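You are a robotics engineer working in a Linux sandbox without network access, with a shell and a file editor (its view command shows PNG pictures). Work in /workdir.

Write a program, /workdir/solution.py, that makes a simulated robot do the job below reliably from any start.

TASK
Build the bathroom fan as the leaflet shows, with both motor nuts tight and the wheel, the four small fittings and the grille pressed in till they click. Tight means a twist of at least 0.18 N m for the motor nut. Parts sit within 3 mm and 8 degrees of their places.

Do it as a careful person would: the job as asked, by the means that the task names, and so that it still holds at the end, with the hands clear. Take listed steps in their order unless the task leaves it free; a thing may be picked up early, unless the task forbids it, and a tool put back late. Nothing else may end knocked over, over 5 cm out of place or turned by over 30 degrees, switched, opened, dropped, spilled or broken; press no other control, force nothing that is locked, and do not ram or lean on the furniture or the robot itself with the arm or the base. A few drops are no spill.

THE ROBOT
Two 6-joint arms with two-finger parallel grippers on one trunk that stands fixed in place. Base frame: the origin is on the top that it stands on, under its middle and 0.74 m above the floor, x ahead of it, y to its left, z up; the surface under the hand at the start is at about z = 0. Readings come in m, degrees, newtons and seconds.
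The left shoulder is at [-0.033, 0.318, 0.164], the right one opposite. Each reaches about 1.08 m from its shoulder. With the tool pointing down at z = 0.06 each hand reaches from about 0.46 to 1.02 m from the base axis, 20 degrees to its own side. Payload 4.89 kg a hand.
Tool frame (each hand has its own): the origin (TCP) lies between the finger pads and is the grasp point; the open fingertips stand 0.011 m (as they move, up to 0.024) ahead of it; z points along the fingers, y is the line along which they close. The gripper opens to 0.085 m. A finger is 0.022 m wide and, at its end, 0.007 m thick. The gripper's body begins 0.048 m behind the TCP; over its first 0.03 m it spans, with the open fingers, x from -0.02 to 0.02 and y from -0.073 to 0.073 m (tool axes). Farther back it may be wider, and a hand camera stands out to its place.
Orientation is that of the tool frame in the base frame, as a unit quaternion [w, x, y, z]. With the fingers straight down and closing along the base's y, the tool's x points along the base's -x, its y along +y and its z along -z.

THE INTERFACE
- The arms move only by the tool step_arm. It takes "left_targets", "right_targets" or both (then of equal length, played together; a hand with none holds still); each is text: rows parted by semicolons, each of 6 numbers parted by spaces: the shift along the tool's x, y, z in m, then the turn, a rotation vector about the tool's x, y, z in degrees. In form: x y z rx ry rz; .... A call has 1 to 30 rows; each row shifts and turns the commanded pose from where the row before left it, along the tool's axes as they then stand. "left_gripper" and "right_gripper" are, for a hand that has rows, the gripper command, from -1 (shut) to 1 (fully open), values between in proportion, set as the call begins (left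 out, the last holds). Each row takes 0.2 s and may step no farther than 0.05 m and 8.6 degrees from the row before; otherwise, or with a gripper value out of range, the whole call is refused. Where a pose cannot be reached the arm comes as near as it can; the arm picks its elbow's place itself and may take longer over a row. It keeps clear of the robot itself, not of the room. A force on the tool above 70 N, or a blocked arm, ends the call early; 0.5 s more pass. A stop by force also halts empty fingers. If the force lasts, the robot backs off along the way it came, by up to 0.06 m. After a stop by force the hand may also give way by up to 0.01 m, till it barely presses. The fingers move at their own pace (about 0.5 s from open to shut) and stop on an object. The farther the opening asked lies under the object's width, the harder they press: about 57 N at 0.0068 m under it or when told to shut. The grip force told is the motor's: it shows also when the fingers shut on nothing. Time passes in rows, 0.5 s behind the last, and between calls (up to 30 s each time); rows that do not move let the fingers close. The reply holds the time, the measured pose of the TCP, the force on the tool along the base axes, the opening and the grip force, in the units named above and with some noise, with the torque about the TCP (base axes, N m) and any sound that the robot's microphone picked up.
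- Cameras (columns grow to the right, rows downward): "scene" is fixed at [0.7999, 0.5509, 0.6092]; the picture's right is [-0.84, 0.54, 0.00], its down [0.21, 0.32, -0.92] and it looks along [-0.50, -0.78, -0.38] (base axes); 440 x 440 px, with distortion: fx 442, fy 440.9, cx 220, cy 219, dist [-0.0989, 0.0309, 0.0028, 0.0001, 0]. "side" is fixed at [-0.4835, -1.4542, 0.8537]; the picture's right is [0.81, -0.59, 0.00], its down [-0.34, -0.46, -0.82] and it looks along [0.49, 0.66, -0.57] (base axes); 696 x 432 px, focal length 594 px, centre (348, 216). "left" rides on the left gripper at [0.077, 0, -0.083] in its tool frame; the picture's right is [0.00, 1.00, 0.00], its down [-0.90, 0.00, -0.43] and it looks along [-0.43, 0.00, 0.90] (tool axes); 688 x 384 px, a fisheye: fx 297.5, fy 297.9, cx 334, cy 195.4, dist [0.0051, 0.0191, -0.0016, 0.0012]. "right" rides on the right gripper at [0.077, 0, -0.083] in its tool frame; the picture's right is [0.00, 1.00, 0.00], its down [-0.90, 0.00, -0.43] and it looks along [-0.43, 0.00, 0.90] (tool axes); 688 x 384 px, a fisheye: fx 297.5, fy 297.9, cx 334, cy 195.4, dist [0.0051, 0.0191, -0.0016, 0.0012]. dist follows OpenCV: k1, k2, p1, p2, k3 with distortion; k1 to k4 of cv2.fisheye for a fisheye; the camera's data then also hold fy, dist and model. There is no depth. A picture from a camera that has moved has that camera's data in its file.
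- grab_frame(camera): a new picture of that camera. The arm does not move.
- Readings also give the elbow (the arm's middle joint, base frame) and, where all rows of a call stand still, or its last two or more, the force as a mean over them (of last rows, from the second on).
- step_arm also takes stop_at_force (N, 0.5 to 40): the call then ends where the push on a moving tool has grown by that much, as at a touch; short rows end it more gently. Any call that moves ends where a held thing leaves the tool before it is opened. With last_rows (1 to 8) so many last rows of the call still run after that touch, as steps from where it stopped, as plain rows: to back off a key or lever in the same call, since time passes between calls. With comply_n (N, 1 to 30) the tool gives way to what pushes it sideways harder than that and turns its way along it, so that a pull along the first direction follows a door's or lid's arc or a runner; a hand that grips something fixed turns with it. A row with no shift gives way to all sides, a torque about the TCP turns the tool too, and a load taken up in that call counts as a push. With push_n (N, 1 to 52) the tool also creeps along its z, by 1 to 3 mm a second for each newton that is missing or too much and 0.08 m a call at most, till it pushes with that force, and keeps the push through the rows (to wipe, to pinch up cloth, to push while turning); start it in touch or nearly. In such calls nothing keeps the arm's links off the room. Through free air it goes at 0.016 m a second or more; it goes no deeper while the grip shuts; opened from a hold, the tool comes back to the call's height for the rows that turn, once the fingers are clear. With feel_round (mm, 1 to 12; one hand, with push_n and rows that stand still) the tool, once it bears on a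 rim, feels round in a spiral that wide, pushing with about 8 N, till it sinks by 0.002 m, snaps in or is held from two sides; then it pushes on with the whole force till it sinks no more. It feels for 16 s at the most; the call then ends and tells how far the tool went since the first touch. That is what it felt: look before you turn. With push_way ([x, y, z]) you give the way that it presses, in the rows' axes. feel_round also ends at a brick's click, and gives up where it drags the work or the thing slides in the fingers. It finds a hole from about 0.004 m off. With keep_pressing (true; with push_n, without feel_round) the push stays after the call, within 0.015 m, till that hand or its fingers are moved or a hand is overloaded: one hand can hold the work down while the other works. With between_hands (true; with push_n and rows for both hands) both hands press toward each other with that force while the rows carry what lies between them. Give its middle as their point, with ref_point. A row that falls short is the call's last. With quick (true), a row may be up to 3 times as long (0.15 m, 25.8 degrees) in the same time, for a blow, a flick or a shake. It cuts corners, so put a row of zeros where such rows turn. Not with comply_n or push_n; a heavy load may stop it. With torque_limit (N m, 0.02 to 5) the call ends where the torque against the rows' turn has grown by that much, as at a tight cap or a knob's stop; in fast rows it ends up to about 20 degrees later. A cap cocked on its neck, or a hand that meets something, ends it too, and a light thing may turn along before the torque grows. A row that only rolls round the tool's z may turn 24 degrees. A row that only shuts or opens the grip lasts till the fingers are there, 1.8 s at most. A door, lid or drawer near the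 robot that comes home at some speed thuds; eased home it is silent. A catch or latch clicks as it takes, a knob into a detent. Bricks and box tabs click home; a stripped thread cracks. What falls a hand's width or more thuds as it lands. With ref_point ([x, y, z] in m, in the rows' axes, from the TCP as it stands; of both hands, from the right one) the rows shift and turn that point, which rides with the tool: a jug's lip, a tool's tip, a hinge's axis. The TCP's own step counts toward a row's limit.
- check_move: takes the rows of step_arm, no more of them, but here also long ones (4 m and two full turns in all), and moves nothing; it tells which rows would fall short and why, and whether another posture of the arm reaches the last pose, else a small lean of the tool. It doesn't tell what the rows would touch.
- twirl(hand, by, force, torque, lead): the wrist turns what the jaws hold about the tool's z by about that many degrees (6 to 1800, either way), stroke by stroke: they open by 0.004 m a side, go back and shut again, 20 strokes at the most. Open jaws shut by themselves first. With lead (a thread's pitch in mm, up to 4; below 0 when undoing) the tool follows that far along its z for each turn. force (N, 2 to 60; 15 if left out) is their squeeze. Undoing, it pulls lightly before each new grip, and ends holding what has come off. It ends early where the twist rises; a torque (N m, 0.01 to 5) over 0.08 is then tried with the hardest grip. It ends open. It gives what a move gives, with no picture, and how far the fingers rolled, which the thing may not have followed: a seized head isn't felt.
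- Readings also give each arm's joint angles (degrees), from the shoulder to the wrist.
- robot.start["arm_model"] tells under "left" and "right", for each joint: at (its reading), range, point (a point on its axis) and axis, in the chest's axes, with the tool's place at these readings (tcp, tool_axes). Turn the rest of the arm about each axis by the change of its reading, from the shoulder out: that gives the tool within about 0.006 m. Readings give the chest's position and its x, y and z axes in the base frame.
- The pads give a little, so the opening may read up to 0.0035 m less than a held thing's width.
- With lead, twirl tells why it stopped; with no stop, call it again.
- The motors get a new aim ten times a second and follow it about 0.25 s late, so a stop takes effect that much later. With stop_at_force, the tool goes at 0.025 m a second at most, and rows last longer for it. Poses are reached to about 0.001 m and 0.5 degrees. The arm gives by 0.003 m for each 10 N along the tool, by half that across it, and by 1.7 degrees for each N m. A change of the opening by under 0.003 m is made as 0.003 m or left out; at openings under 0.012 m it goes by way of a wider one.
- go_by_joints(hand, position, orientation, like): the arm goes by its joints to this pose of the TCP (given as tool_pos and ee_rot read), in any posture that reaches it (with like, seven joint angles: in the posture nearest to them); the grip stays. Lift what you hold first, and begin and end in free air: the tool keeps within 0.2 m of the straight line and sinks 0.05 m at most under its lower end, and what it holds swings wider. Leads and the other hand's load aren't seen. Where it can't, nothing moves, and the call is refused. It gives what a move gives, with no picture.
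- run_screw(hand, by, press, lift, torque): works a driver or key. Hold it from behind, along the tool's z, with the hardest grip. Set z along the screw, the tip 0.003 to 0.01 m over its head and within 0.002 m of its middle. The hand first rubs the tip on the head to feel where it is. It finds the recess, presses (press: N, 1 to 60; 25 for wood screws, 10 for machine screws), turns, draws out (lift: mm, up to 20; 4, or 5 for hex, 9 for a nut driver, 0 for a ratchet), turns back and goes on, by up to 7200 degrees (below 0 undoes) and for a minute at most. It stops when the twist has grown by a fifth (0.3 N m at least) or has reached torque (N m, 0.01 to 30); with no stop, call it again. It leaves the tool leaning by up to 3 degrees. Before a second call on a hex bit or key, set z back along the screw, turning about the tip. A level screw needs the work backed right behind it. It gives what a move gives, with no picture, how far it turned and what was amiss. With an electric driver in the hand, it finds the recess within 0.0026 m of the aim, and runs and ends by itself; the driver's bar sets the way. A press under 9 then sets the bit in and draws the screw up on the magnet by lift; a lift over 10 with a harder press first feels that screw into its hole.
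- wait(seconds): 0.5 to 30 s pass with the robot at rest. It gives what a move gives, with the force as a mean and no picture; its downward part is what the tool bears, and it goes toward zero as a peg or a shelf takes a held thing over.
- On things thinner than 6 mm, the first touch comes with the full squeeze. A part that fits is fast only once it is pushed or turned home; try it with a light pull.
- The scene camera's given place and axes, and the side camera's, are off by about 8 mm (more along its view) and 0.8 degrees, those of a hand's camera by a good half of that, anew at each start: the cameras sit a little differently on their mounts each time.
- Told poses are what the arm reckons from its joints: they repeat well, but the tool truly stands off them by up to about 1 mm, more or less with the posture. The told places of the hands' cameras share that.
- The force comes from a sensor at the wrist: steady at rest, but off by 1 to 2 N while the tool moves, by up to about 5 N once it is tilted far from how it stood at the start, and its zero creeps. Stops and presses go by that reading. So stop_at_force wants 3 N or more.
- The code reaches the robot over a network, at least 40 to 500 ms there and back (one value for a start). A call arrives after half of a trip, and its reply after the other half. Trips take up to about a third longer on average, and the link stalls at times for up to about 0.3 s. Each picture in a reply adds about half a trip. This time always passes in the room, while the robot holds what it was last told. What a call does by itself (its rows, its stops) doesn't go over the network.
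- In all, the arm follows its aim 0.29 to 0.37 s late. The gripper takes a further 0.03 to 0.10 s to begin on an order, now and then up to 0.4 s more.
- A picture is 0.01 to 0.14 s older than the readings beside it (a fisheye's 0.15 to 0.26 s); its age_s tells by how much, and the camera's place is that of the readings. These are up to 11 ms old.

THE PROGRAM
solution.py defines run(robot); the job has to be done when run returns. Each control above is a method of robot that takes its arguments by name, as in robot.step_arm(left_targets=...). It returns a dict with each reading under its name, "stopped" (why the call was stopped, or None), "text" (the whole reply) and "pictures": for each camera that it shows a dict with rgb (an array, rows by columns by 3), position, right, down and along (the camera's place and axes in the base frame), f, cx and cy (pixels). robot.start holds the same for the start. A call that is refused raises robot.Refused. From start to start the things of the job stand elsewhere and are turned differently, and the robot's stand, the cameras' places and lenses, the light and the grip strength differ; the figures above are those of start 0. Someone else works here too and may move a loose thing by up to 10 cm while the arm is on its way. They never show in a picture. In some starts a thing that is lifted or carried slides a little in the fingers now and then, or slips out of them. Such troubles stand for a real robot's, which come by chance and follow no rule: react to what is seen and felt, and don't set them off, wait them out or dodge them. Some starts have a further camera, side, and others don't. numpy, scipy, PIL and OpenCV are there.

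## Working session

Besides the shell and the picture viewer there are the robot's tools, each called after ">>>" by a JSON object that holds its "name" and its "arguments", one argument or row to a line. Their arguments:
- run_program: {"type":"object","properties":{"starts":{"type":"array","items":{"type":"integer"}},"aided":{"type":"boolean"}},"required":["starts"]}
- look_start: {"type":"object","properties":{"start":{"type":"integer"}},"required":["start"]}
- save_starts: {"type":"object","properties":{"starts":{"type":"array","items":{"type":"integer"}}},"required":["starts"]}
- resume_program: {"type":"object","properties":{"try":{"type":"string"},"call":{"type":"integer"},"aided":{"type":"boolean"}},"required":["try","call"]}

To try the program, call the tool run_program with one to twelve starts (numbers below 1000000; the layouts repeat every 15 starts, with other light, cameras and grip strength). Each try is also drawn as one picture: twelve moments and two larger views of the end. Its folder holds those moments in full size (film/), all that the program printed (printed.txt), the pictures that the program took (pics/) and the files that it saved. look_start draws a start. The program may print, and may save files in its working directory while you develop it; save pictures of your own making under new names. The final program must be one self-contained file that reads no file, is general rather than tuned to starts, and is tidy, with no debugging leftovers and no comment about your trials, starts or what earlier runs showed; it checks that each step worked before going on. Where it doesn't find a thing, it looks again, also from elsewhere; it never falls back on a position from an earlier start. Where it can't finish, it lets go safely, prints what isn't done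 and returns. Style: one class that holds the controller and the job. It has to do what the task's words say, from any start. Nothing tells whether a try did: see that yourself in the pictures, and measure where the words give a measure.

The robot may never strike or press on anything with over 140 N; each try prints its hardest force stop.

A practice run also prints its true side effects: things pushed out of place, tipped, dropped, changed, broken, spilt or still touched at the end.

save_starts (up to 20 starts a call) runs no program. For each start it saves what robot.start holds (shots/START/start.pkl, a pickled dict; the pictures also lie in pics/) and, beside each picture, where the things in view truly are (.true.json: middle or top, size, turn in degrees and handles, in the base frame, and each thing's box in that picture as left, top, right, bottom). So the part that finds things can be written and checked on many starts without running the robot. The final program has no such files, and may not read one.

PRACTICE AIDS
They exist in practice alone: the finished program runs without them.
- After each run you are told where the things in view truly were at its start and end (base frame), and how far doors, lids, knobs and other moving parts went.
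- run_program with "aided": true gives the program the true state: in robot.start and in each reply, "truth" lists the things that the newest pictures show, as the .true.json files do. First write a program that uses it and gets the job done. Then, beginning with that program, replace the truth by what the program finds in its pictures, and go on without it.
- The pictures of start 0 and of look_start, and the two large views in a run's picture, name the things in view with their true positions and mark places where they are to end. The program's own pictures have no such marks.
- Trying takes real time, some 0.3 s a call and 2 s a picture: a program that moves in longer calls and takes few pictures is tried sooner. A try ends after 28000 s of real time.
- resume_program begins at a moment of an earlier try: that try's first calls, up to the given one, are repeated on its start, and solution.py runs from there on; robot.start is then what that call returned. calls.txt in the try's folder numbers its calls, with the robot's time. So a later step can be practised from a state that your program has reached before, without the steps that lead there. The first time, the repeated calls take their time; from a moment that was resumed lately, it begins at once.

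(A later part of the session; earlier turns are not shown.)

```bash
cd /workdir && wc -l src/*.py && cat src/a_head.py src/b_models.py
```

```text
   85 src/a_head.py
  376 src/b_models.py
  207 src/c_motion.py
  348 src/d_vision.py
  147 src/e_plan.py
  263 src/f_job.py
 1426 total
"""Builds the bathroom fan in the leaflet's order.

Every thing is a small solid model that is fitted to the edges in the hand cameras' pictures.
The right hand does the work; the left one is parked out of its way.
Poses are 4 x 4 matrices in metres and angles are degrees; the models are written in millimetres.
"""
import contextlib
import functools
import heapq
import itertools
import time
from types import SimpleNamespace as Record

import cv2
import numpy as np
from numpy.linalg import inv, norm
from scipy.spatial.transform import Rotation


def shift(x=0.0, y=0.0, z=0.0):
    pose = np.eye(4)
    pose[:3, 3] = x, y, z
    return pose


def turn(x=0.0, y=0.0, z=0.0):
    pose = np.eye(4)
    pose[:3, :3] = cv2.Rodrigues(np.radians([x, y, z], dtype=float))[0]
    return pose


def turn_of(pose):
    return Rotation.from_matrix(pose[:3, :3]).as_rotvec(degrees=True)


def carry(pose, points):
    return np.asarray(points) @ pose[:3, :3].T + pose[:3, 3]


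def wrap(angle, period=360):
    return (angle + period / 2) % period - period / 2


def bearing(vector):
    return np.degrees(np.arctan2(vector[1], vector[0]))


def heading_to(angle):
    return np.array([np.cos(np.radians(angle)), np.sin(np.radians(angle)), 0.0])


def hanging(point, yaw, lean=0.0):
    """A tool pose with the fingers down. The camera looks toward yaw; a positive lean lifts it."""
    return shift(*point) @ turn(z=yaw) @ turn(y=180 + lean)


def yaw_of(pose):
    return bearing(pose[:3, 1]) - 90


def raised(pose, height):
    return shift(z=height) @ pose


def apart(first, second):
    """The distance and the angle between two poses."""
    return norm(first[:3, 3] - second[:3, 3]), norm(turn_of(inv(first) @ second))


def cheapest_first(options, surcharge):
    """Yields the items of (cost, item) pairs by their full cost, working out a surcharge only once it matters."""
    queue = sorted((cost, number, False) for number, (cost, _) in enumerate(options))
    while queue:
        cost, number, complete = heapq.heappop(queue)
        if complete and cost < np.inf:
            yield options[number][1]
        elif not complete:
            heapq.heappush(queue, (cost + surcharge(options[number][1]), number, True))


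def rows(start, poses):
    steps = [inv(a) @ b for a, b in zip([start] + poses, poses)]
    return '; '.join(' '.join(f'{value:.6f}' for value in [*step[:3, 3], *turn_of(step)]) for step in steps)


# ---- solid models

def box(x0, x1, y0, y1, z0, z1, colour):
    low, high = np.sort([[x0, y0, z0], [x1, y1, z1]], axis=0) / 1000
    return Record(round=False, low=low, high=high, colour=colour)


def tube(u, v, radius, w0, w1, colour, bore=0.0, axis=2):
    """A cylinder from w0 to w1 along the given axis; u and v place it on the two axes that follow."""
    order = [(axis + 1) % 3, (axis + 2) % 3, axis]
    back = np.argsort(order)
    low = np.array([u - radius, v - radius, w0])[back] / 1000
    high = np.array([u + radius, v + radius, w1])[back] / 1000
    return Record(round=True, low=low, high=high, colour=colour, order=order, back=back,
                  radius=radius / 1000, bore=bore / 1000, half=(w1 - w0) / 2000)


def frame(x, y, half_x, half_y, wall, z0, z1, colour):
    """Four walls round an opening of the given half sizes."""
    out_x, out_y = half_x + wall, half_y + wall
    return ([box(x + s * half_x, x + s * out_x, y - out_y, y + out_y, z0, z1, colour) for s in (-1, 1)]
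            + [box(x - out_x, x + out_x, y + s * half_y, y + s * out_y, z0, z1, colour) for s in (-1, 1)])


def solid(parts, colour, period=0, tipped=()):
    """A thing's model. Its colour is what gives it away in a picture, and it looks the same after a turn
    by period about z (0: round). Tipped lists the turns about x and y in which it may lie, other than upright."""
    low, high = np.min([part.low for part in parts], axis=0), np.max([part.high for part in parts], axis=0)
    return Record(parts=parts, colour=colour, period=period, size=high - low, centre=(low + high) / 2,
                  corners=np.array(list(itertools.product(*zip(low, high)))), radius=norm(high - low) / 2,
                  rests=[turn(*angles) for angles in [(0, 0), *tipped]])


def step(seat, entry, lodged, handle, bite, widths, top, spread, clicks=False):
    """How a part goes in. Its foot ends at the seat, in the housing's frame; it first meets the housing at
    the height of entry and is surely caught at that of lodged. The fingertips go a bite past its handle, where
    it has the given widths across its y and its x. They press on it at the height of top, a spread apart."""
    return Record(seat=shift(*np.divide(seat, 1000)), travel=(entry - seat[2]) / 1000, lodged=(lodged - seat[2]) / 1000,
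                  handle=np.divide(handle, 1000), bite=bite / 1000, widths=np.divide(widths, 1000), top=top / 1000,
                  spread=spread / 1000, clicks=clicks)


def moved(part, offset):
    return Record(**{**vars(part), 'low': part.low + offset, 'high': part.high + offset})


WOOD, RIM, PLANK = (165, 140, 100), (186, 140, 92), (207, 180, 132)
WHITE, STEEL, GREY = (216, 214, 200), (162, 165, 162), (122, 127, 126)
SLATE, BLACK = (68, 68, 65), (33, 33, 31)
RED, ORANGE, COPPER = (204, 82, 62), (226, 102, 38), (160, 96, 58)
YELLOW, BRASS, BLUE = (225, 174, 42), (208, 161, 68), (66, 99, 162)
ON_HEAD, ON_SIDE, ON_FRONT, ON_BACK = (180, 0), (90, 0), (0, 90), (0, -90)

MODELS = {
    'housing': solid(
        frame(0, 0, 97.6, 92.6, 2.4, 0, 82, GREY) + [box(-100, 100, -95, 95, 0, 3, GREY)]
        + [tube(0, 40.5, 31, 97.3, 100.3, BLACK, axis=0),
           box(38.5, 81.5, -87.5, -52.5, 3, 40, BLACK), tube(60, -70, 12.6, 46, 49, WHITE, bore=8.5),
           box(-81.5, -38.5, -87.5, -52.5, 3, 40, BLACK), *frame(-60, -70, 12.5, 10.5, 3, 40, 49, WHITE),
           box(38.5, 81.5, 52.5, 87.5, 3, 40, BLACK), *frame(60, 70, 18.5, 10.5, 3, 40, 49, BLUE),
           box(-81.5, -38.5, 52.5, 91.5, 3, 40, BLACK), tube(-60, 72, 16.2, 40, 49, BLACK, bore=13)]
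        + [part for s in (-1, 1) for part in (
            tube(62 * s, 0, 9, 3, 20, STEEL), tube(62 * s, 0, 3, 20, 45, STEEL),
            box(100, 109, 43.5 * s, 49 * s, 0, 60, GREY), box(107, 109, 37.5 * s, 49 * s, 0, 60, GREY))],
        GREY, 360),
    'board': solid(frame(0, 0, 129, 144, 6, 0, 12, RIM) + [box(-130, 130, -145, 145, 0, 6, PLANK)], PLANK, 180),
    'foot': solid([tube(0, 0, 75, 0, 20, SLATE), tube(0, 0, 60, 20, 230, SLATE)], SLATE),
    'mount': solid([tube(0, 0, 11, 0, 12, RED, bore=3.5)], RED, 0, [ON_SIDE]),
    'motor': solid(
        [box(-28, 28, -18, 18, 0, 39.8, SLATE), box(-75, 75, -14, 14, 24.5, 26.5, STEEL),
         box(-14, 14, -25.5, 25.5, 8, 35, COPPER), tube(0, 0, 10.5, 39.8, 42.5, STEEL), tube(0, 0, 6.75, 42.5, 46, STEEL),
         tube(0, 0, 3, 46, 64, STEEL), tube(-62, 0, 4, 25, 26.6, SLATE), tube(62, 0, 4, 25, 26.6, SLATE)],
        GREY, 180, [ON_SIDE]),
    'nut': solid([tube(0, 0, 12.2, 3.4, 15, BRASS), tube(0, 0, 7.5, 0, 3.4, BRASS), tube(0, 0, 2.9, -0.05, 15.05, BLACK)],
                 BRASS, 0, [ON_HEAD, ON_SIDE]),
    'wheel': solid(
        [tube(0, 0, 50.4, 0, 2.5, WHITE), tube(0, 0, 49.4, 2.5, 21, STEEL, bore=42.3), tube(0, 0, 50.4, 21, 22, WHITE, bore=46),
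         tube(0, 0, 9, 2.5, 26, WHITE), tube(0, 0, 3, 25, 26.05, SLATE)], WHITE),
    'gland': solid([tube(0, 0, 11.6, 7.3, 28, ORANGE, bore=5.7), tube(0, 0, 7.5, 0, 7.3, ORANGE)],
                   ORANGE, 0, [ON_HEAD, ON_SIDE]),
    'receptacle': solid(
        [box(-12, 12, -10, 10, 1.3, 30, WHITE), box(-10, 10, -8, 8, 0, 1.3, WHITE)]
        + [box(x - 0.75, x + 0.75, -4, 4, 29, 30.05, BLACK) for x in (-6, 6)],
        WHITE, 180, [ON_HEAD, ON_SIDE, ON_FRONT]),
    'sensor': solid(
        [box(-18, 18, -10, 10, 1.7, 28, BLUE), box(-16, 16, -8, 8, 0, 1.7, BLUE), tube(0, 0, 5.6, 28, 32, WHITE)]
        + [box(x - 0.5, x + 0.5, -6, 6, 27, 28.05, BLACK) for x in (-15.5, -12.7, -9.9, 9.9, 12.7, 15.5)],
        BLUE, 180, [ON_HEAD, ON_SIDE, ON_FRONT]),
    'capacitor': solid([tube(0, 0, 12.6, 0, 35.6, YELLOW), tube(0, 0, 9, 35.6, 37, BLACK)], YELLOW, 0, [ON_HEAD, ON_SIDE]),
    'collar': solid(
        [box(-21, -17, -42, 42, 0, 76, SLATE), tube(0, 37.5, 34, -17, 21, SLATE, axis=0),
         box(-4, 19, -4, 4, 70, 90, SLATE), tube(0, 37.5, 30.6, -21.1, -20, STEEL, axis=0)], SLATE, 360,
        [ON_FRONT, ON_BACK]),
    'grille': solid(
        [box(-111, 111, -106, 106, 7.5, 14, WHITE), box(-97, 97, -92, 92, 0, 7.5, WHITE), tube(0, 0, 20, 14, 32.7, WHITE),
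         tube(0, 0, 12, 32, 33, STEEL)] + [box(-90, 90, 73.3 * s, 76.7 * s, 13, 14.05, SLATE) for s in (-1, 1)],
        WHITE, 180),
}

STEPS = {
    'mount 1': step((-62, 0, 20), 45, 40, (0, 0, 8), 5, [22], 12, 10),
    'mount 2': step((62, 0, 20), 45, 40, (0, 0, 8), 5, [22], 12, 10),
    'motor': step((0, 0, 8), 21, 16, (0, 0, 26), 10, [52, 0], 40, 26),
    'nut 1': step((-62, 0, 34.5), 45, 42.5, (0, 0, 11.5), 4, [25.8], 15, 10),
    'nut 2': step((62, 0, 34.5), 45, 42.5, (0, 0, 11.5), 4, [25.8], 15, 10),
    'wheel': step((0, 0, 54), 72, 66, (0, 0, 20), 8, [18], 25.5, 8, clicks=True),
    'gland': step((60, -70, 40), 49, 45, (0, 0, 20), 5, [23.6], 28, 10, clicks=True),
    'receptacle': step((-60, -70, 40), 49, 45, (0, 0, 20), 5, [20, 24], 30, 8, clicks=True),
    'sensor': step((60, 70, 40), 49, 45, (0, 0, 19), 5, [20, 36], 28, 17, clicks=True),
    'capacitor': step((-60, 72, 40), 49, 45.5, (0, 0, 24), 5, [25], 37, 8, clicks=True),
    'collar': step((122.3, 0, 3), 60, 10, (7.5, 0, 82), 6, [8, 0], 89.3, 0),
    'grille': step((0, 0, 75), 82, 79, (0, 0, 24), 7, [40], 32.7, 26, clicks=True),
}
BOARDS = ('board 1', 'board 2')

WIDEST = 0.085
GIVE = 0.0003  # m that the arm yields to each newton
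TIGHT = 0.22  # N m, with a margin over the 0.18 that a nut needs
WRIST_LENGTH, WRIST_OFFSET = 0.242, 0.134
PARKING = (0.38, 0.34, 0.33)
SAFE_HEIGHT, HOVER = 0.122, 0.05
SURVEY = ((0.30, -0.99, -90), (0.33, -0.83, -90), (0.33, -0.60, -30), (0.30, -0.37, 40), (0.28, -0.20, 90))
CAMERA_SLACK = (6, 6, 6, 1, 1, 1)
BENCH = Record(low=np.array([-0.02, -1.1]), high=np.array([0.53, -0.02]))


def kind_of(name):
    return name.split()[0]


def respun(model, pose):
    """A round model's pose, spun about its own axis till its x is level."""
    return pose if model.period else pose @ turn(z=bearing(pose[2, :2]) - 90)


def at_rest(model, pose, floor):
    """The nearest pose in which the model lies flat on a floor of this height."""
    middle, pose = carry(pose, model.centre), respun(model, pose).copy()
    axis = abs(pose[2, :3]).argmax()
    upright = Rotation.align_vectors([0, 0, np.sign(pose[2, axis])], pose[:3, axis])[0]
    pose[:3, :3] = upright.as_matrix() @ pose[:3, :3]
    corners = carry(pose, model.corners)
    return shift(*(middle - corners.mean(axis=0))[:2], floor - corners[:, 2].min()) @ pose


def tilt_of(pose):
    return np.degrees(np.arccos(np.clip(pose[2, 2], -1, 1)))


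def fingertip(gap):
    """How far the fingertips stand ahead of the tool's origin at this opening."""
    return np.sqrt(0.0575 ** 2 - (gap / 2 - 0.0057) ** 2) - 0.033


@functools.cache
def hand_pieces(gap):
    """The gripper and its camera as convex pieces, each given by points on it in the tool's frame."""
    g, t = gap * 500, fingertip(gap) * 1000
    knuckle = 60 + 0.35 * g
    finger = [(-11, 11, [(g, t), (g + 7.5, t), (g + 7.5, t - 44), (g, t - 44)]),
              (-11, 11, [(g + 7, t - 6), (g + 12.5, t - 8), (g + 13, t - 44), (g + 7, t - 44)]),
              (-14, 14, [(g, t - 38), (g + 13, t - 38), (g + 20, t - 44), (g + 31, t - 44), (g + 31, t - 58), (g, t - 58)]),
              (-14, 14, [(g + 14, t - 50), (g + 31, t - 44), (knuckle, -62), (knuckle, -80), (40, -85)]),
              (-20, 20, [(g - 2, t - 50), (g + 14, t - 50), (22, -85), (4, -85)])]
    body = [(-20, 20, [(-25, -48), (25, -48), (42, -85), (-42, -85)]),
            (-38, 38, [(-38, -100), (38, -100), (38, -160), (-38, -160)]),
            (-56, -30, [(-20, -83), (20, -83), (20, -120), (-20, -120)]),
            (35, 98, [(-28, -77), (28, -77), (28, -125), (-28, -125)])]
    pieces = []
    for x0, x1, outline in finger + [(a, b, np.multiply(o, (-1, 1))) for a, b, o in finger] + body:
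        spacing = 3 if min(z for _, z in outline) > -100 else 8
        ring = np.vstack([np.linspace(a, b, int(norm(a - b) / spacing) + 2)
                          for a, b in zip(np.array(outline), np.roll(outline, -1, axis=0))])
        pieces.append(np.vstack([np.c_[np.full(len(ring), x), ring]
                                 for x in np.linspace(x0, x1, (x1 - x0) // spacing + 2)]) / 1000)
    return pieces


def hand_points(gap):
    return np.vstack(hand_pieces(round(gap, 3)))


def pad_corners(tool, gap):
    """Where the two ends of the fingertips' edge are, the lower one first."""
    corners = carry(tool, [(x, 0, fingertip(gap)) for x in (-0.011, 0.011)])
    return corners[corners[:, 2].argsort()]


def workable(tool):
    """Whether the tool hangs steeply enough, with its camera well off the bench."""
    return tool[2, 2] < -0.46 and tool[2, 0] > -0.65 and abs(tool[2, 1]) < 0.55


def distances(model, points):
    """How far each point, in the model's frame, lies outside each of its parts (below zero: inside)."""
    gaps = []
    for part in model.parts:
        local = points - (part.low + part.high) / 2
        if part.round:
            u, v, w = local[:, part.order].T
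            out = np.hypot(u, v)
            excess = np.c_[np.maximum(out - part.radius, part.bore - out if part.bore else -1), abs(w) - part.half]
        else:
            excess = abs(local) - (part.high - part.low) / 2
        gaps.append(norm(np.maximum(excess, 0), axis=1) + np.minimum(excess.max(axis=1), 0))
    return np.array(gaps)


# ---- pictures of the models

def camera_pose(picture):
    pose = shift(*picture['position'])
    pose[:3, :3] = Rotation.from_matrix(np.transpose([picture[axis] for axis in ('right', 'down', 'along')])).as_matrix()
    return pose


def project(view, points):
    """The pixels at which the fisheye camera sees these points."""
    local = carry(inv(view.pose), points)
    out = np.maximum(np.hypot(local[..., 0], local[..., 1]), 1e-12)
    angle = np.arctan2(out, local[..., 2])
    return view.centre + view.focal * local[..., :2] * (angle * np.polyval(view.lens, angle ** 2) / out)[..., None]


def sight(view, pixels):
    """The directions in which these pixels look."""
    flat = (np.asarray(pixels, float) - view.centre) / view.focal
    out = angle = np.maximum(norm(flat, axis=-1, keepdims=True), 1e-9)
    for _ in range(8):
        angle = out / np.polyval(view.lens, angle ** 2)
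    return np.concatenate([flat * np.sin(angle) / out, np.cos(angle)], axis=-1) @ view.pose[:3, :3].T


def sample(image, pixels):
    pixels = pixels.astype(np.float32)
    return cv2.remap(image, pixels[..., 0], pixels[..., 1], cv2.INTER_LINEAR)


def shade(rgb):
    """Colours as their hue and a little of their brightness, both measured from the table's wood."""
    level = np.log((np.asarray(rgb, np.float32) + 4) / np.float32(np.add(WOOD, 4)))
    hue = level[..., ::2] - level[..., 1:2]
    return np.concatenate([hue / (norm(hue, axis=-1, keepdims=True) + 0.5), level.mean(axis=-1, keepdims=True) / 5], axis=-1)


def likeness(first, second):
    return np.exp(-((first - second) ** 2).sum(axis=-1) / 0.05)


def grain(image, blur):
    """Which way the edges run at each pixel, as the cosine and sine of twice their angle."""
    level = np.log(image + 12)
    across, down = cv2.Sobel(level, -1, 1, 0, scale=1 / 8), cv2.Sobel(level, -1, 0, 1, scale=1 / 8)
    xx, yy, xy = (cv2.blur(product.sum(axis=2), (3, 3)) for product in (across ** 2, down ** 2, across * down))
    return cv2.GaussianBlur(np.dstack([xx - yy, 2 * xy]) / (xx + yy + 0.004)[..., None], (0, 0), blur)


def bench_grid(cell, height):
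    x, y = np.meshgrid(*(np.arange(a, b, cell) for a, b in zip(BENCH.low, BENCH.high)))
    return np.dstack([x, y, np.full_like(x, height)])


def hits(part, origin, rays):
    """Yields the rays that meet each face of a part, with their depths and the face's normals."""
    first, second = (part.low - origin) / rays, (part.high - origin) / rays
    near = np.minimum(first, second)
    depth = near.max(axis=1)
    met = np.flatnonzero(depth < np.maximum(first, second).min(axis=1))
    if not part.round:
        yield met, depth[met], np.eye(3)[near[met].argmax(axis=1)] * -np.sign(rays[met])
        return
    start, rays = (origin - (part.low + part.high) / 2)[part.order], rays[met][:, part.order]
    a, b = (rays[:, :2] ** 2).sum(axis=1), rays[:, :2] @ start[:2]
    for radius, side in ((part.radius, 1), (part.bore, -1))[:2 if part.bore else 1]:
        root = b * b - a * (start[:2] @ start[:2] - radius ** 2)
        depth = (-b - side * np.sqrt(np.maximum(root, 0))) / a
        point = start + depth[:, None] * rays
        good = (root > 0) & (abs(point[:, 2]) < part.half)
        yield met[good], depth[good], (point[good] * (side / radius, side / radius, 0))[:, part.back]
    facing = -np.sign(rays[:, 2])
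    depth = (facing * part.half - start[2]) / rays[:, 2]
    out = norm(start[:2] + depth[:, None] * rays[:, :2], axis=1)
    good = (out < part.radius) & (out >= part.bore)
    yield met[good], depth[good], np.outer(facing[good], (0, 0, 1))[:, part.back]


def render(scene, origin, rays):
    """What each ray meets among the scene's (model, pose) pairs, or else on the table: its depth, its
    colour, how much light that gets, and the number of the thing (-1 for the table)."""
    depth = origin[2] / np.maximum(-rays[:, 2], 1e-3) + 0.01
    colour, light, owner = np.full((len(rays), 3), WOOD, float), np.ones(len(rays)), np.full(len(rays), -1)
    for number, (model, pose) in enumerate(scene):
        toward = carry(pose, model.centre) - origin
        near = np.flatnonzero(toward @ toward - (rays @ toward) ** 2 < model.radius ** 2)
        start, local = carry(inv(pose), origin), rays[near] @ pose[:3, :3] + 1e-12
        for part in model.parts if len(near) else ():
            for met, far, normals in hits(part, start, local):
                front = (far > 0) & (far < depth[near[met]])
                index = near[met[front]]
                depth[index], colour[index], owner[index] = far[front], part.colour, number
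                light[index] = 0.62 + 0.38 * np.maximum(normals[front] @ pose[2, :3], -0.5)
    return Record(depth=depth, colour=colour, light=light, owner=owner)


def wireframe(model, origin, spacing):
    """Points on a model's edges and on its cylinders' outlines as seen from origin, with their tangents."""
    points, tangents = [], []

    def line(a, b):
        count = int(norm(b - a) / spacing + 0.5)
        points.append(a + np.outer((np.arange(count) + 0.5) / max(count, 1), b - a))
        tangents.append(np.tile((b - a) / norm(b - a), (count, 1)))

    for part in model.parts:
        if not part.round:
            corners = np.array(list(itertools.product(*zip(part.low, part.high))))
            for corner, bit in itertools.product(range(8), (1, 2, 4)):
                if not corner & bit:
                    line(corners[corner], corners[corner | bit])
            continue
        middle, axes = (part.low + part.high) / 2, np.eye(3)[part.order]
        for radius, end in itertools.product(filter(None, (part.radius, part.bore)), (-part.half, part.half)):
            angles = np.linspace(0, 2 * np.pi, max(10, int(2 * np.pi * radius / spacing)), endpoint=False)
            points.append(middle + end * axes[2] + radius * np.c_[np.cos(angles), np.sin(angles)] @ axes[:2])
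            tangents.append(np.c_[-np.sin(angles), np.cos(angles)] @ axes[:2])
        seen_from = axes[:2] @ (origin - middle)
        spread = np.degrees(np.arccos(min(1, part.radius / max(norm(seen_from), 1e-9))))
        for side in (-spread, spread):
            flank = middle + part.radius * heading_to(bearing(seen_from) + side) @ axes
            line(flank - part.half * axes[2], flank + part.half * axes[2])
    return np.vstack(points), np.vstack(tangents)


def unit(vectors):
    return vectors / np.maximum(norm(vectors, axis=-1, keepdims=True), 1e-12)


def expected_edges(view, model, pose, others):
    """The model's edge points that should show in a view, with their pixels, normals and steps in colour."""
    origin = view.pose[:3, 3]
    spacing = max(model.radius / 30, norm(carry(pose, model.centre) - origin) / 150)
    points, tangents = wireframe(model, carry(inv(pose), origin), spacing)
    points, tangents = carry(pose, points), tangents @ pose[:3, :3].T
    pixels, rays = project(view, points), unit(points - origin)
    across = np.cross(rays, tangents)
    keep = (sample(view.clear, pixels[None])[0] > 0.99) & (norm(across, axis=1) > 0.3)
    points, tangents, pixels, rays, across = points[keep], tangents[keep], pixels[keep], rays[keep], unit(across[keep])
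    sides = render([(model, pose)] + others, origin, unit(np.vstack([rays + 0.002 * across, rays - 0.002 * across])))
    depths, colours = sides.depth.reshape(2, -1), (sides.colour * sides.light[:, None]).reshape(2, -1, 3)
    distance, change = norm(points - origin, axis=1), colours[0] - colours[1]
    keep = ((abs(depths.min(axis=0) - distance) < 0.007) & (depths.max(axis=0) > distance - 0.0015)
            & (norm(change, axis=1) > 18) & (sides.owner.reshape(2, -1) == 0).any(axis=0))
    points, pixels = points[keep], pixels[keep]
    normals = unit(project(view, points + 1e-4 * tangents[keep]) - pixels)[:, ::-1] * (-1, 1)
    normals *= np.sign(((project(view, points + 1e-4 * across[keep]) - pixels) * normals).sum(axis=1))[:, None]
    return Record(points=points, pixels=pixels, normals=normals, change=unit(change[keep]),
                  leeway=np.maximum(1.1, 0.0006 * view.focal[0] / distance[keep]))


def match_edges(view, edges, span):
    """How many pixels along its normal each edge truly lies, and how much to trust that."""
    offsets = np.arange(-span - 1, span + 1.01, 0.5)
    line = edges.pixels[:, None] + offsets[:, None] * edges.normals[:, None]
    along = edges.normals[:, None, ::-1] * (-1, 1)
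    profile = sum(sample(view.image, line + k * along) for k in (-1, 0, 1)) / 3
    slope, offsets = profile[:, 2:] - profile[:, :-2], offsets[1:-1]
    strength = np.maximum((slope * edges.change[:, None]).sum(axis=2), 0.35 * norm(slope, axis=2))
    before, peak, after = strength[:, :-2], strength[:, 1:-1], strength[:, 2:]
    merit = np.where((peak > before) & (peak >= after) & (peak > 3.5), np.sqrt(peak), 0)
    merit *= np.exp(-(offsets[1:-1] / span) ** 2)
    best = np.arange(len(merit)), merit.argmax(axis=1)
    bend = np.minimum(before[best] - 2 * peak[best] + after[best], -1e-6)
    found = offsets[1:-1][best[1]] + 0.25 * np.clip((before[best] - after[best]) / bend, -2, 2)
    return found, np.where(merit[best] > 0, np.minimum(peak[best] / 20, 1), 0)
```

```bash
cd /workdir && cat src/c_motion.py
```

```text
class FanBuilder:
    """The controller of the arm, the vision and the job."""

    def __init__(self, robot):
        self.robot = robot
        self.reading = dict(robot.start)
        self.arm = self.read_arm()
        self.aim = self.tool()
        self.way = (0, 0, 1)
        self.eye = inv(self.aim) @ camera_pose(robot.start['pictures']['right'])
        self.mounting = np.eye(4)
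        self.tint = None
        self.models = {name: MODELS[kind_of(name)] for name in ('foot', 'housing', *BOARDS, *STEPS)}
        self.where = {'foot': shift(*self.arm.foot)}
        self.fitted = []
        self.held = None
        self.shunned = []
        self.heard = ''

    # ---- the arm

    def tool(self, hand='right'):
        w, x, y, z = self.reading[hand + '_ee_rot']
        pose = shift(*self.reading[hand + '_tool_pos'])
        pose[:3, :3] = Rotation.from_quat([x, y, z, w]).as_matrix()
        return pose

    def gap(self):
        return self.reading['right_finger_gap']

    def wrist(self):
        return self.reading['right_joint angles'][-1]

    def read_arm(self):
        model = self.reading['arm_model']['right']
        joints = [i for i, axis in enumerate(model['axis']) if norm(axis) > 0.5]
        chest = np.array(self.reading['chest position'])
        home = shift(*(chest + model['tcp']))
        home[:3, :3] = np.transpose(model['tool_axes'])
        arm = Record(joints=joints, home=home, **{key: np.array(model[key], float)[joints]
                                                  for key in ('at', 'range', 'point', 'axis')})
        arm.point += chest
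        arm.foot = arm.point[0, :2]
        return arm

    def polar(self, point):
        """Bearing and distance of a point from the arm's foot."""
        offset = np.asarray(point)[:2] - self.arm.foot
        return bearing(offset), norm(offset)

    def forward(self, angles):
        """The tool's pose, and each joint's point and axis, at these joint angles."""
        pose, points, axes = np.eye(4), [], []
        for point, axis, change in zip(self.arm.point, self.arm.axis, angles - self.arm.at):
            points.append(carry(pose, point))
            axes.append(pose[:3, :3] @ axis)
            link = turn(*(axis * change))
            link[:3, 3] = point - link[:3, :3] @ point
            pose = pose @ link
        return pose @ self.arm.home, np.array(points), np.array(axes)

    def posture(self, goal):
        """Joint angles for a tool pose with the elbow up, or None where it is out of the joints' reach."""
        heading, distance = self.polar(carry(goal, [0, 0, -WRIST_LENGTH]))
        heading -= np.degrees(np.arcsin(min(1, WRIST_OFFSET / distance)))
        angles = np.array([heading, 0, 110, 110, 90, wrap(heading - yaw_of(goal))])
        for _ in range(25):
            pose, points, axes = self.forward(angles)
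            miss = np.r_[goal[:3, 3] - pose[:3, 3], np.radians(turn_of(goal @ inv(pose)))]
            if norm(miss) < 1e-3:
                angles[5] = wrap(angles[5])
                inside = (angles > self.arm.range[:, 0] + 2) & (angles < self.arm.range[:, 1] - 2)
                return angles if inside.all() and 12 < angles[4] < 168 else None
            rates = np.vstack([np.cross(axes, pose[:3, 3] - points).T, axes.T])
            step = np.degrees(np.linalg.solve(rates.T @ rates + 1e-5 * np.eye(6), rates.T @ miss))
            angles = angles + step * min(1, 25 / np.abs(step).max())
        return None

    def path(self, start, goals, stride=1):
        """Poses through the goals, a row apart. Long legs bend round the arm's foot, and the wrist
        turns the way that its range allows."""
        angles, poses = np.array(self.reading['right_joint angles'])[self.arm.joints], []
        for goal in goals:
            yaw, swing = yaw_of(start), wrap(yaw_of(goal) - yaw_of(start))
            ahead = self.posture(goal)
            if ahead is not None:
                rough = ahead[0] - angles[0] - ahead[5] + angles[5]
                swing, angles = rough + wrap(swing - rough), ahead
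            lean = turn(z=-yaw) @ shift(*-start[:3, 3]) @ start
            bend = turn_of(inv(lean) @ turn(z=-yaw_of(goal)) @ goal)
            (first, near), (last, far) = self.polar(start[:3, 3]), self.polar(goal[:3, 3])
            arc = np.radians(abs(last - first)) * max(near, far)
            length = norm([arc, far - near, goal[2, 3] - start[2, 3]])
            count = int(max(length / 0.048, norm([swing, norm(bend)]) / 8.2) / stride) + 1
            for s in np.arange(1, count + 1) / count:
                point = (1 - s) * start[:3, 3] + s * goal[:3, 3]
                if arc > 0.1:
                    point[:2] = self.arm.foot + (near + s * (far - near)) * heading_to(first + s * (last - first))[:2]
                poses.append(shift(*point) @ turn(z=yaw + s * swing) @ lean @ turn(*(s * bend)))
            start = goal
        return poses

    def call(self, control, **arguments):
        reply = getattr(self.robot, control)(**arguments)
        self.reading.update(reply)
        self.heard += reply.get('heard') or ''
        return reply

    def go(self, *goals, opening=None, **options):
        """Moves the right hand through the goals and returns why it stopped early, or None."""
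        if opening is not None:
            options['right_gripper'] = float(np.clip(2 * opening / WIDEST - 1, -1, 1))
        poses = self.path(self.aim, goals or [self.aim])
        for first in range(0, len(poses), 30):
            batch = poses[first:first + 30]
            reply = self.call('step_arm', right_targets=rows(self.aim, batch), **options)
            self.aim, reached = batch[-1].copy(), self.tool()
            miss = inv(self.aim) @ reached
            if 'now the measured one' in reply['text'] or norm(turn_of(miss)) > 1.5:
                self.aim = reached
            elif reply['stopped'] or norm(miss[:3, 3]) > 0.002:
                self.aim[:3, 3] = reached[:3, 3]
            if self.held and (self.reading['right_grasp_force'] < 2 or 'left the tool' in (reply['stopped'] or '')):
                self.held = None
                raise RuntimeError('it has left the fingers')
            if reply['stopped']:
                return reply['stopped']
        return None

    def move(self, *goals, **options):
        """A move through free air."""
        if self.go(*goals, **options) or apart(self.tool(), goals[-1])[0] > 0.008:
            self.shunned.append(goals[-1])
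            raise RuntimeError('the hand did not get through')

    def push(self, force, rows_long=4, **options):
        """Presses straight down from where the hand is and returns what that tells."""
        told = self.go(*[self.aim] * rows_long, push_n=force, push_way=(-self.aim[2, :3]).round(4).tolist(), **options)
        self.aim[:3, 3] = self.tool()[:3, 3] - (0, 0, GIVE * self.reading['right_ft_force'][2])
        return told or ''

    def roll(self, angle, **options):
        """Rolls the hand about its own axis and returns why it stopped early, or None."""
        count = int(abs(angle) / 23.5) + 1
        reply = self.call('step_arm', right_targets='; '.join([f'0 0 0 0 0 {angle / count:.3f}'] * count), **options)
        self.aim = self.tool() if reply['stopped'] else self.aim @ turn(z=angle)
        return reply['stopped']

    def settle(self, goal, within=0.0007):
        """Goes to a goal close by and takes out what is left between it and the measured pose."""
        for _ in range(3):
            miss, lag = inv(goal) @ self.tool(), inv(self.aim) @ self.tool()
            if norm(miss[:2, 3]) < within and abs(miss[2, 3]) < within + 0.0005 and norm(turn_of(miss)) < 0.6:
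                return
            gain = 0.5 if norm(lag[:3, 3]) < 0.0015 else 0.8
            self.aim = self.aim @ shift(*(gain * lag[:3, 3])) @ turn(*(0.6 * turn_of(lag)))
            self.go(goal)

    def way_up(self, tool, way=(0, 0, 1), load=None):
        """The pose, along this way from the tool's, from which the hand passes over everything on the bench."""
        points, load = hand_points(0.03)[::5], load or self.held
        if load:
            points = np.vstack([points, carry(inv(load.grip), self.models[load.name].corners)])
        lack = SAFE_HEIGHT - carry(tool, points)[:, 2].min()
        return shift(*np.multiply(way, max(0, lack) / way[2])) @ tool

    def swung_out(self, tool):
        """The pose moved away from the arm's foot till the hand can turn freely."""
        heading, distance = self.polar(tool[:3, 3])
        wrist = distance - WRIST_LENGTH * tool[:3, 2] @ heading_to(heading)
        return shift(*heading_to(heading) * max(0, 0.22 - distance, 0.28 - wrist)) @ tool

    def route(self, goal, way=(0, 0, 1), load=None):
        """Poses that lead up, across the bench and down along the way to the goal."""
        first, last, poses = self.way_up(self.aim, self.way), self.way_up(goal, way, load), [self.aim]
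        across = [self.way_up(self.swung_out(pose), load=load) for pose in [first, *self.path(first, [last], 2.9)]]
        for pose in [first, *across, last]:
            if not np.allclose(pose, poses[-1], atol=0.002) and not np.allclose(pose, goal, atol=0.002):
                poses.append(pose)
        return poses[1:] + [goal]

    def in_reach(self, goal, way=(0, 0, 1), load=None):
        """Whether the arm can travel to the goal without meeting the robot itself."""
        goals = self.route(goal, way, load)[:30]
        return 'fall short' not in self.robot.check_move(right_targets=rows(self.aim, goals))['text']

    def rise(self):
        above = self.way_up(self.aim, self.way)
        if apart(self.aim, above)[0] > 0.003:
            self.move(above)

    def travel(self, goal, way=(0, 0, 1), **options):
        """Goes straight to a goal right above or below, and to any other by way of the travelling height."""
        distance, angle = apart(shift(z=goal[2, 3] - self.aim[2, 3]) @ self.aim, goal)
        if distance < 0.008 and angle < 12:
            self.move(goal, **options)
        else:
            self.rise()
            self.move(*self.route(goal, way), **options)
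        self.way = way

    def park_left_hand(self):
        start = self.tool('left')
        corners = [start[:3, 3], [PARKING[0], start[1, 3], PARKING[2]], PARKING]
        poses = [shift(*(point - start[:3, 3])) @ start for a, b in zip(corners, corners[1:])
                 for point in np.linspace(a, b, int(norm(np.subtract(a, b)) / 0.045) + 2)[1:]]
        self.call('step_arm', left_targets=rows(start, poses))
```

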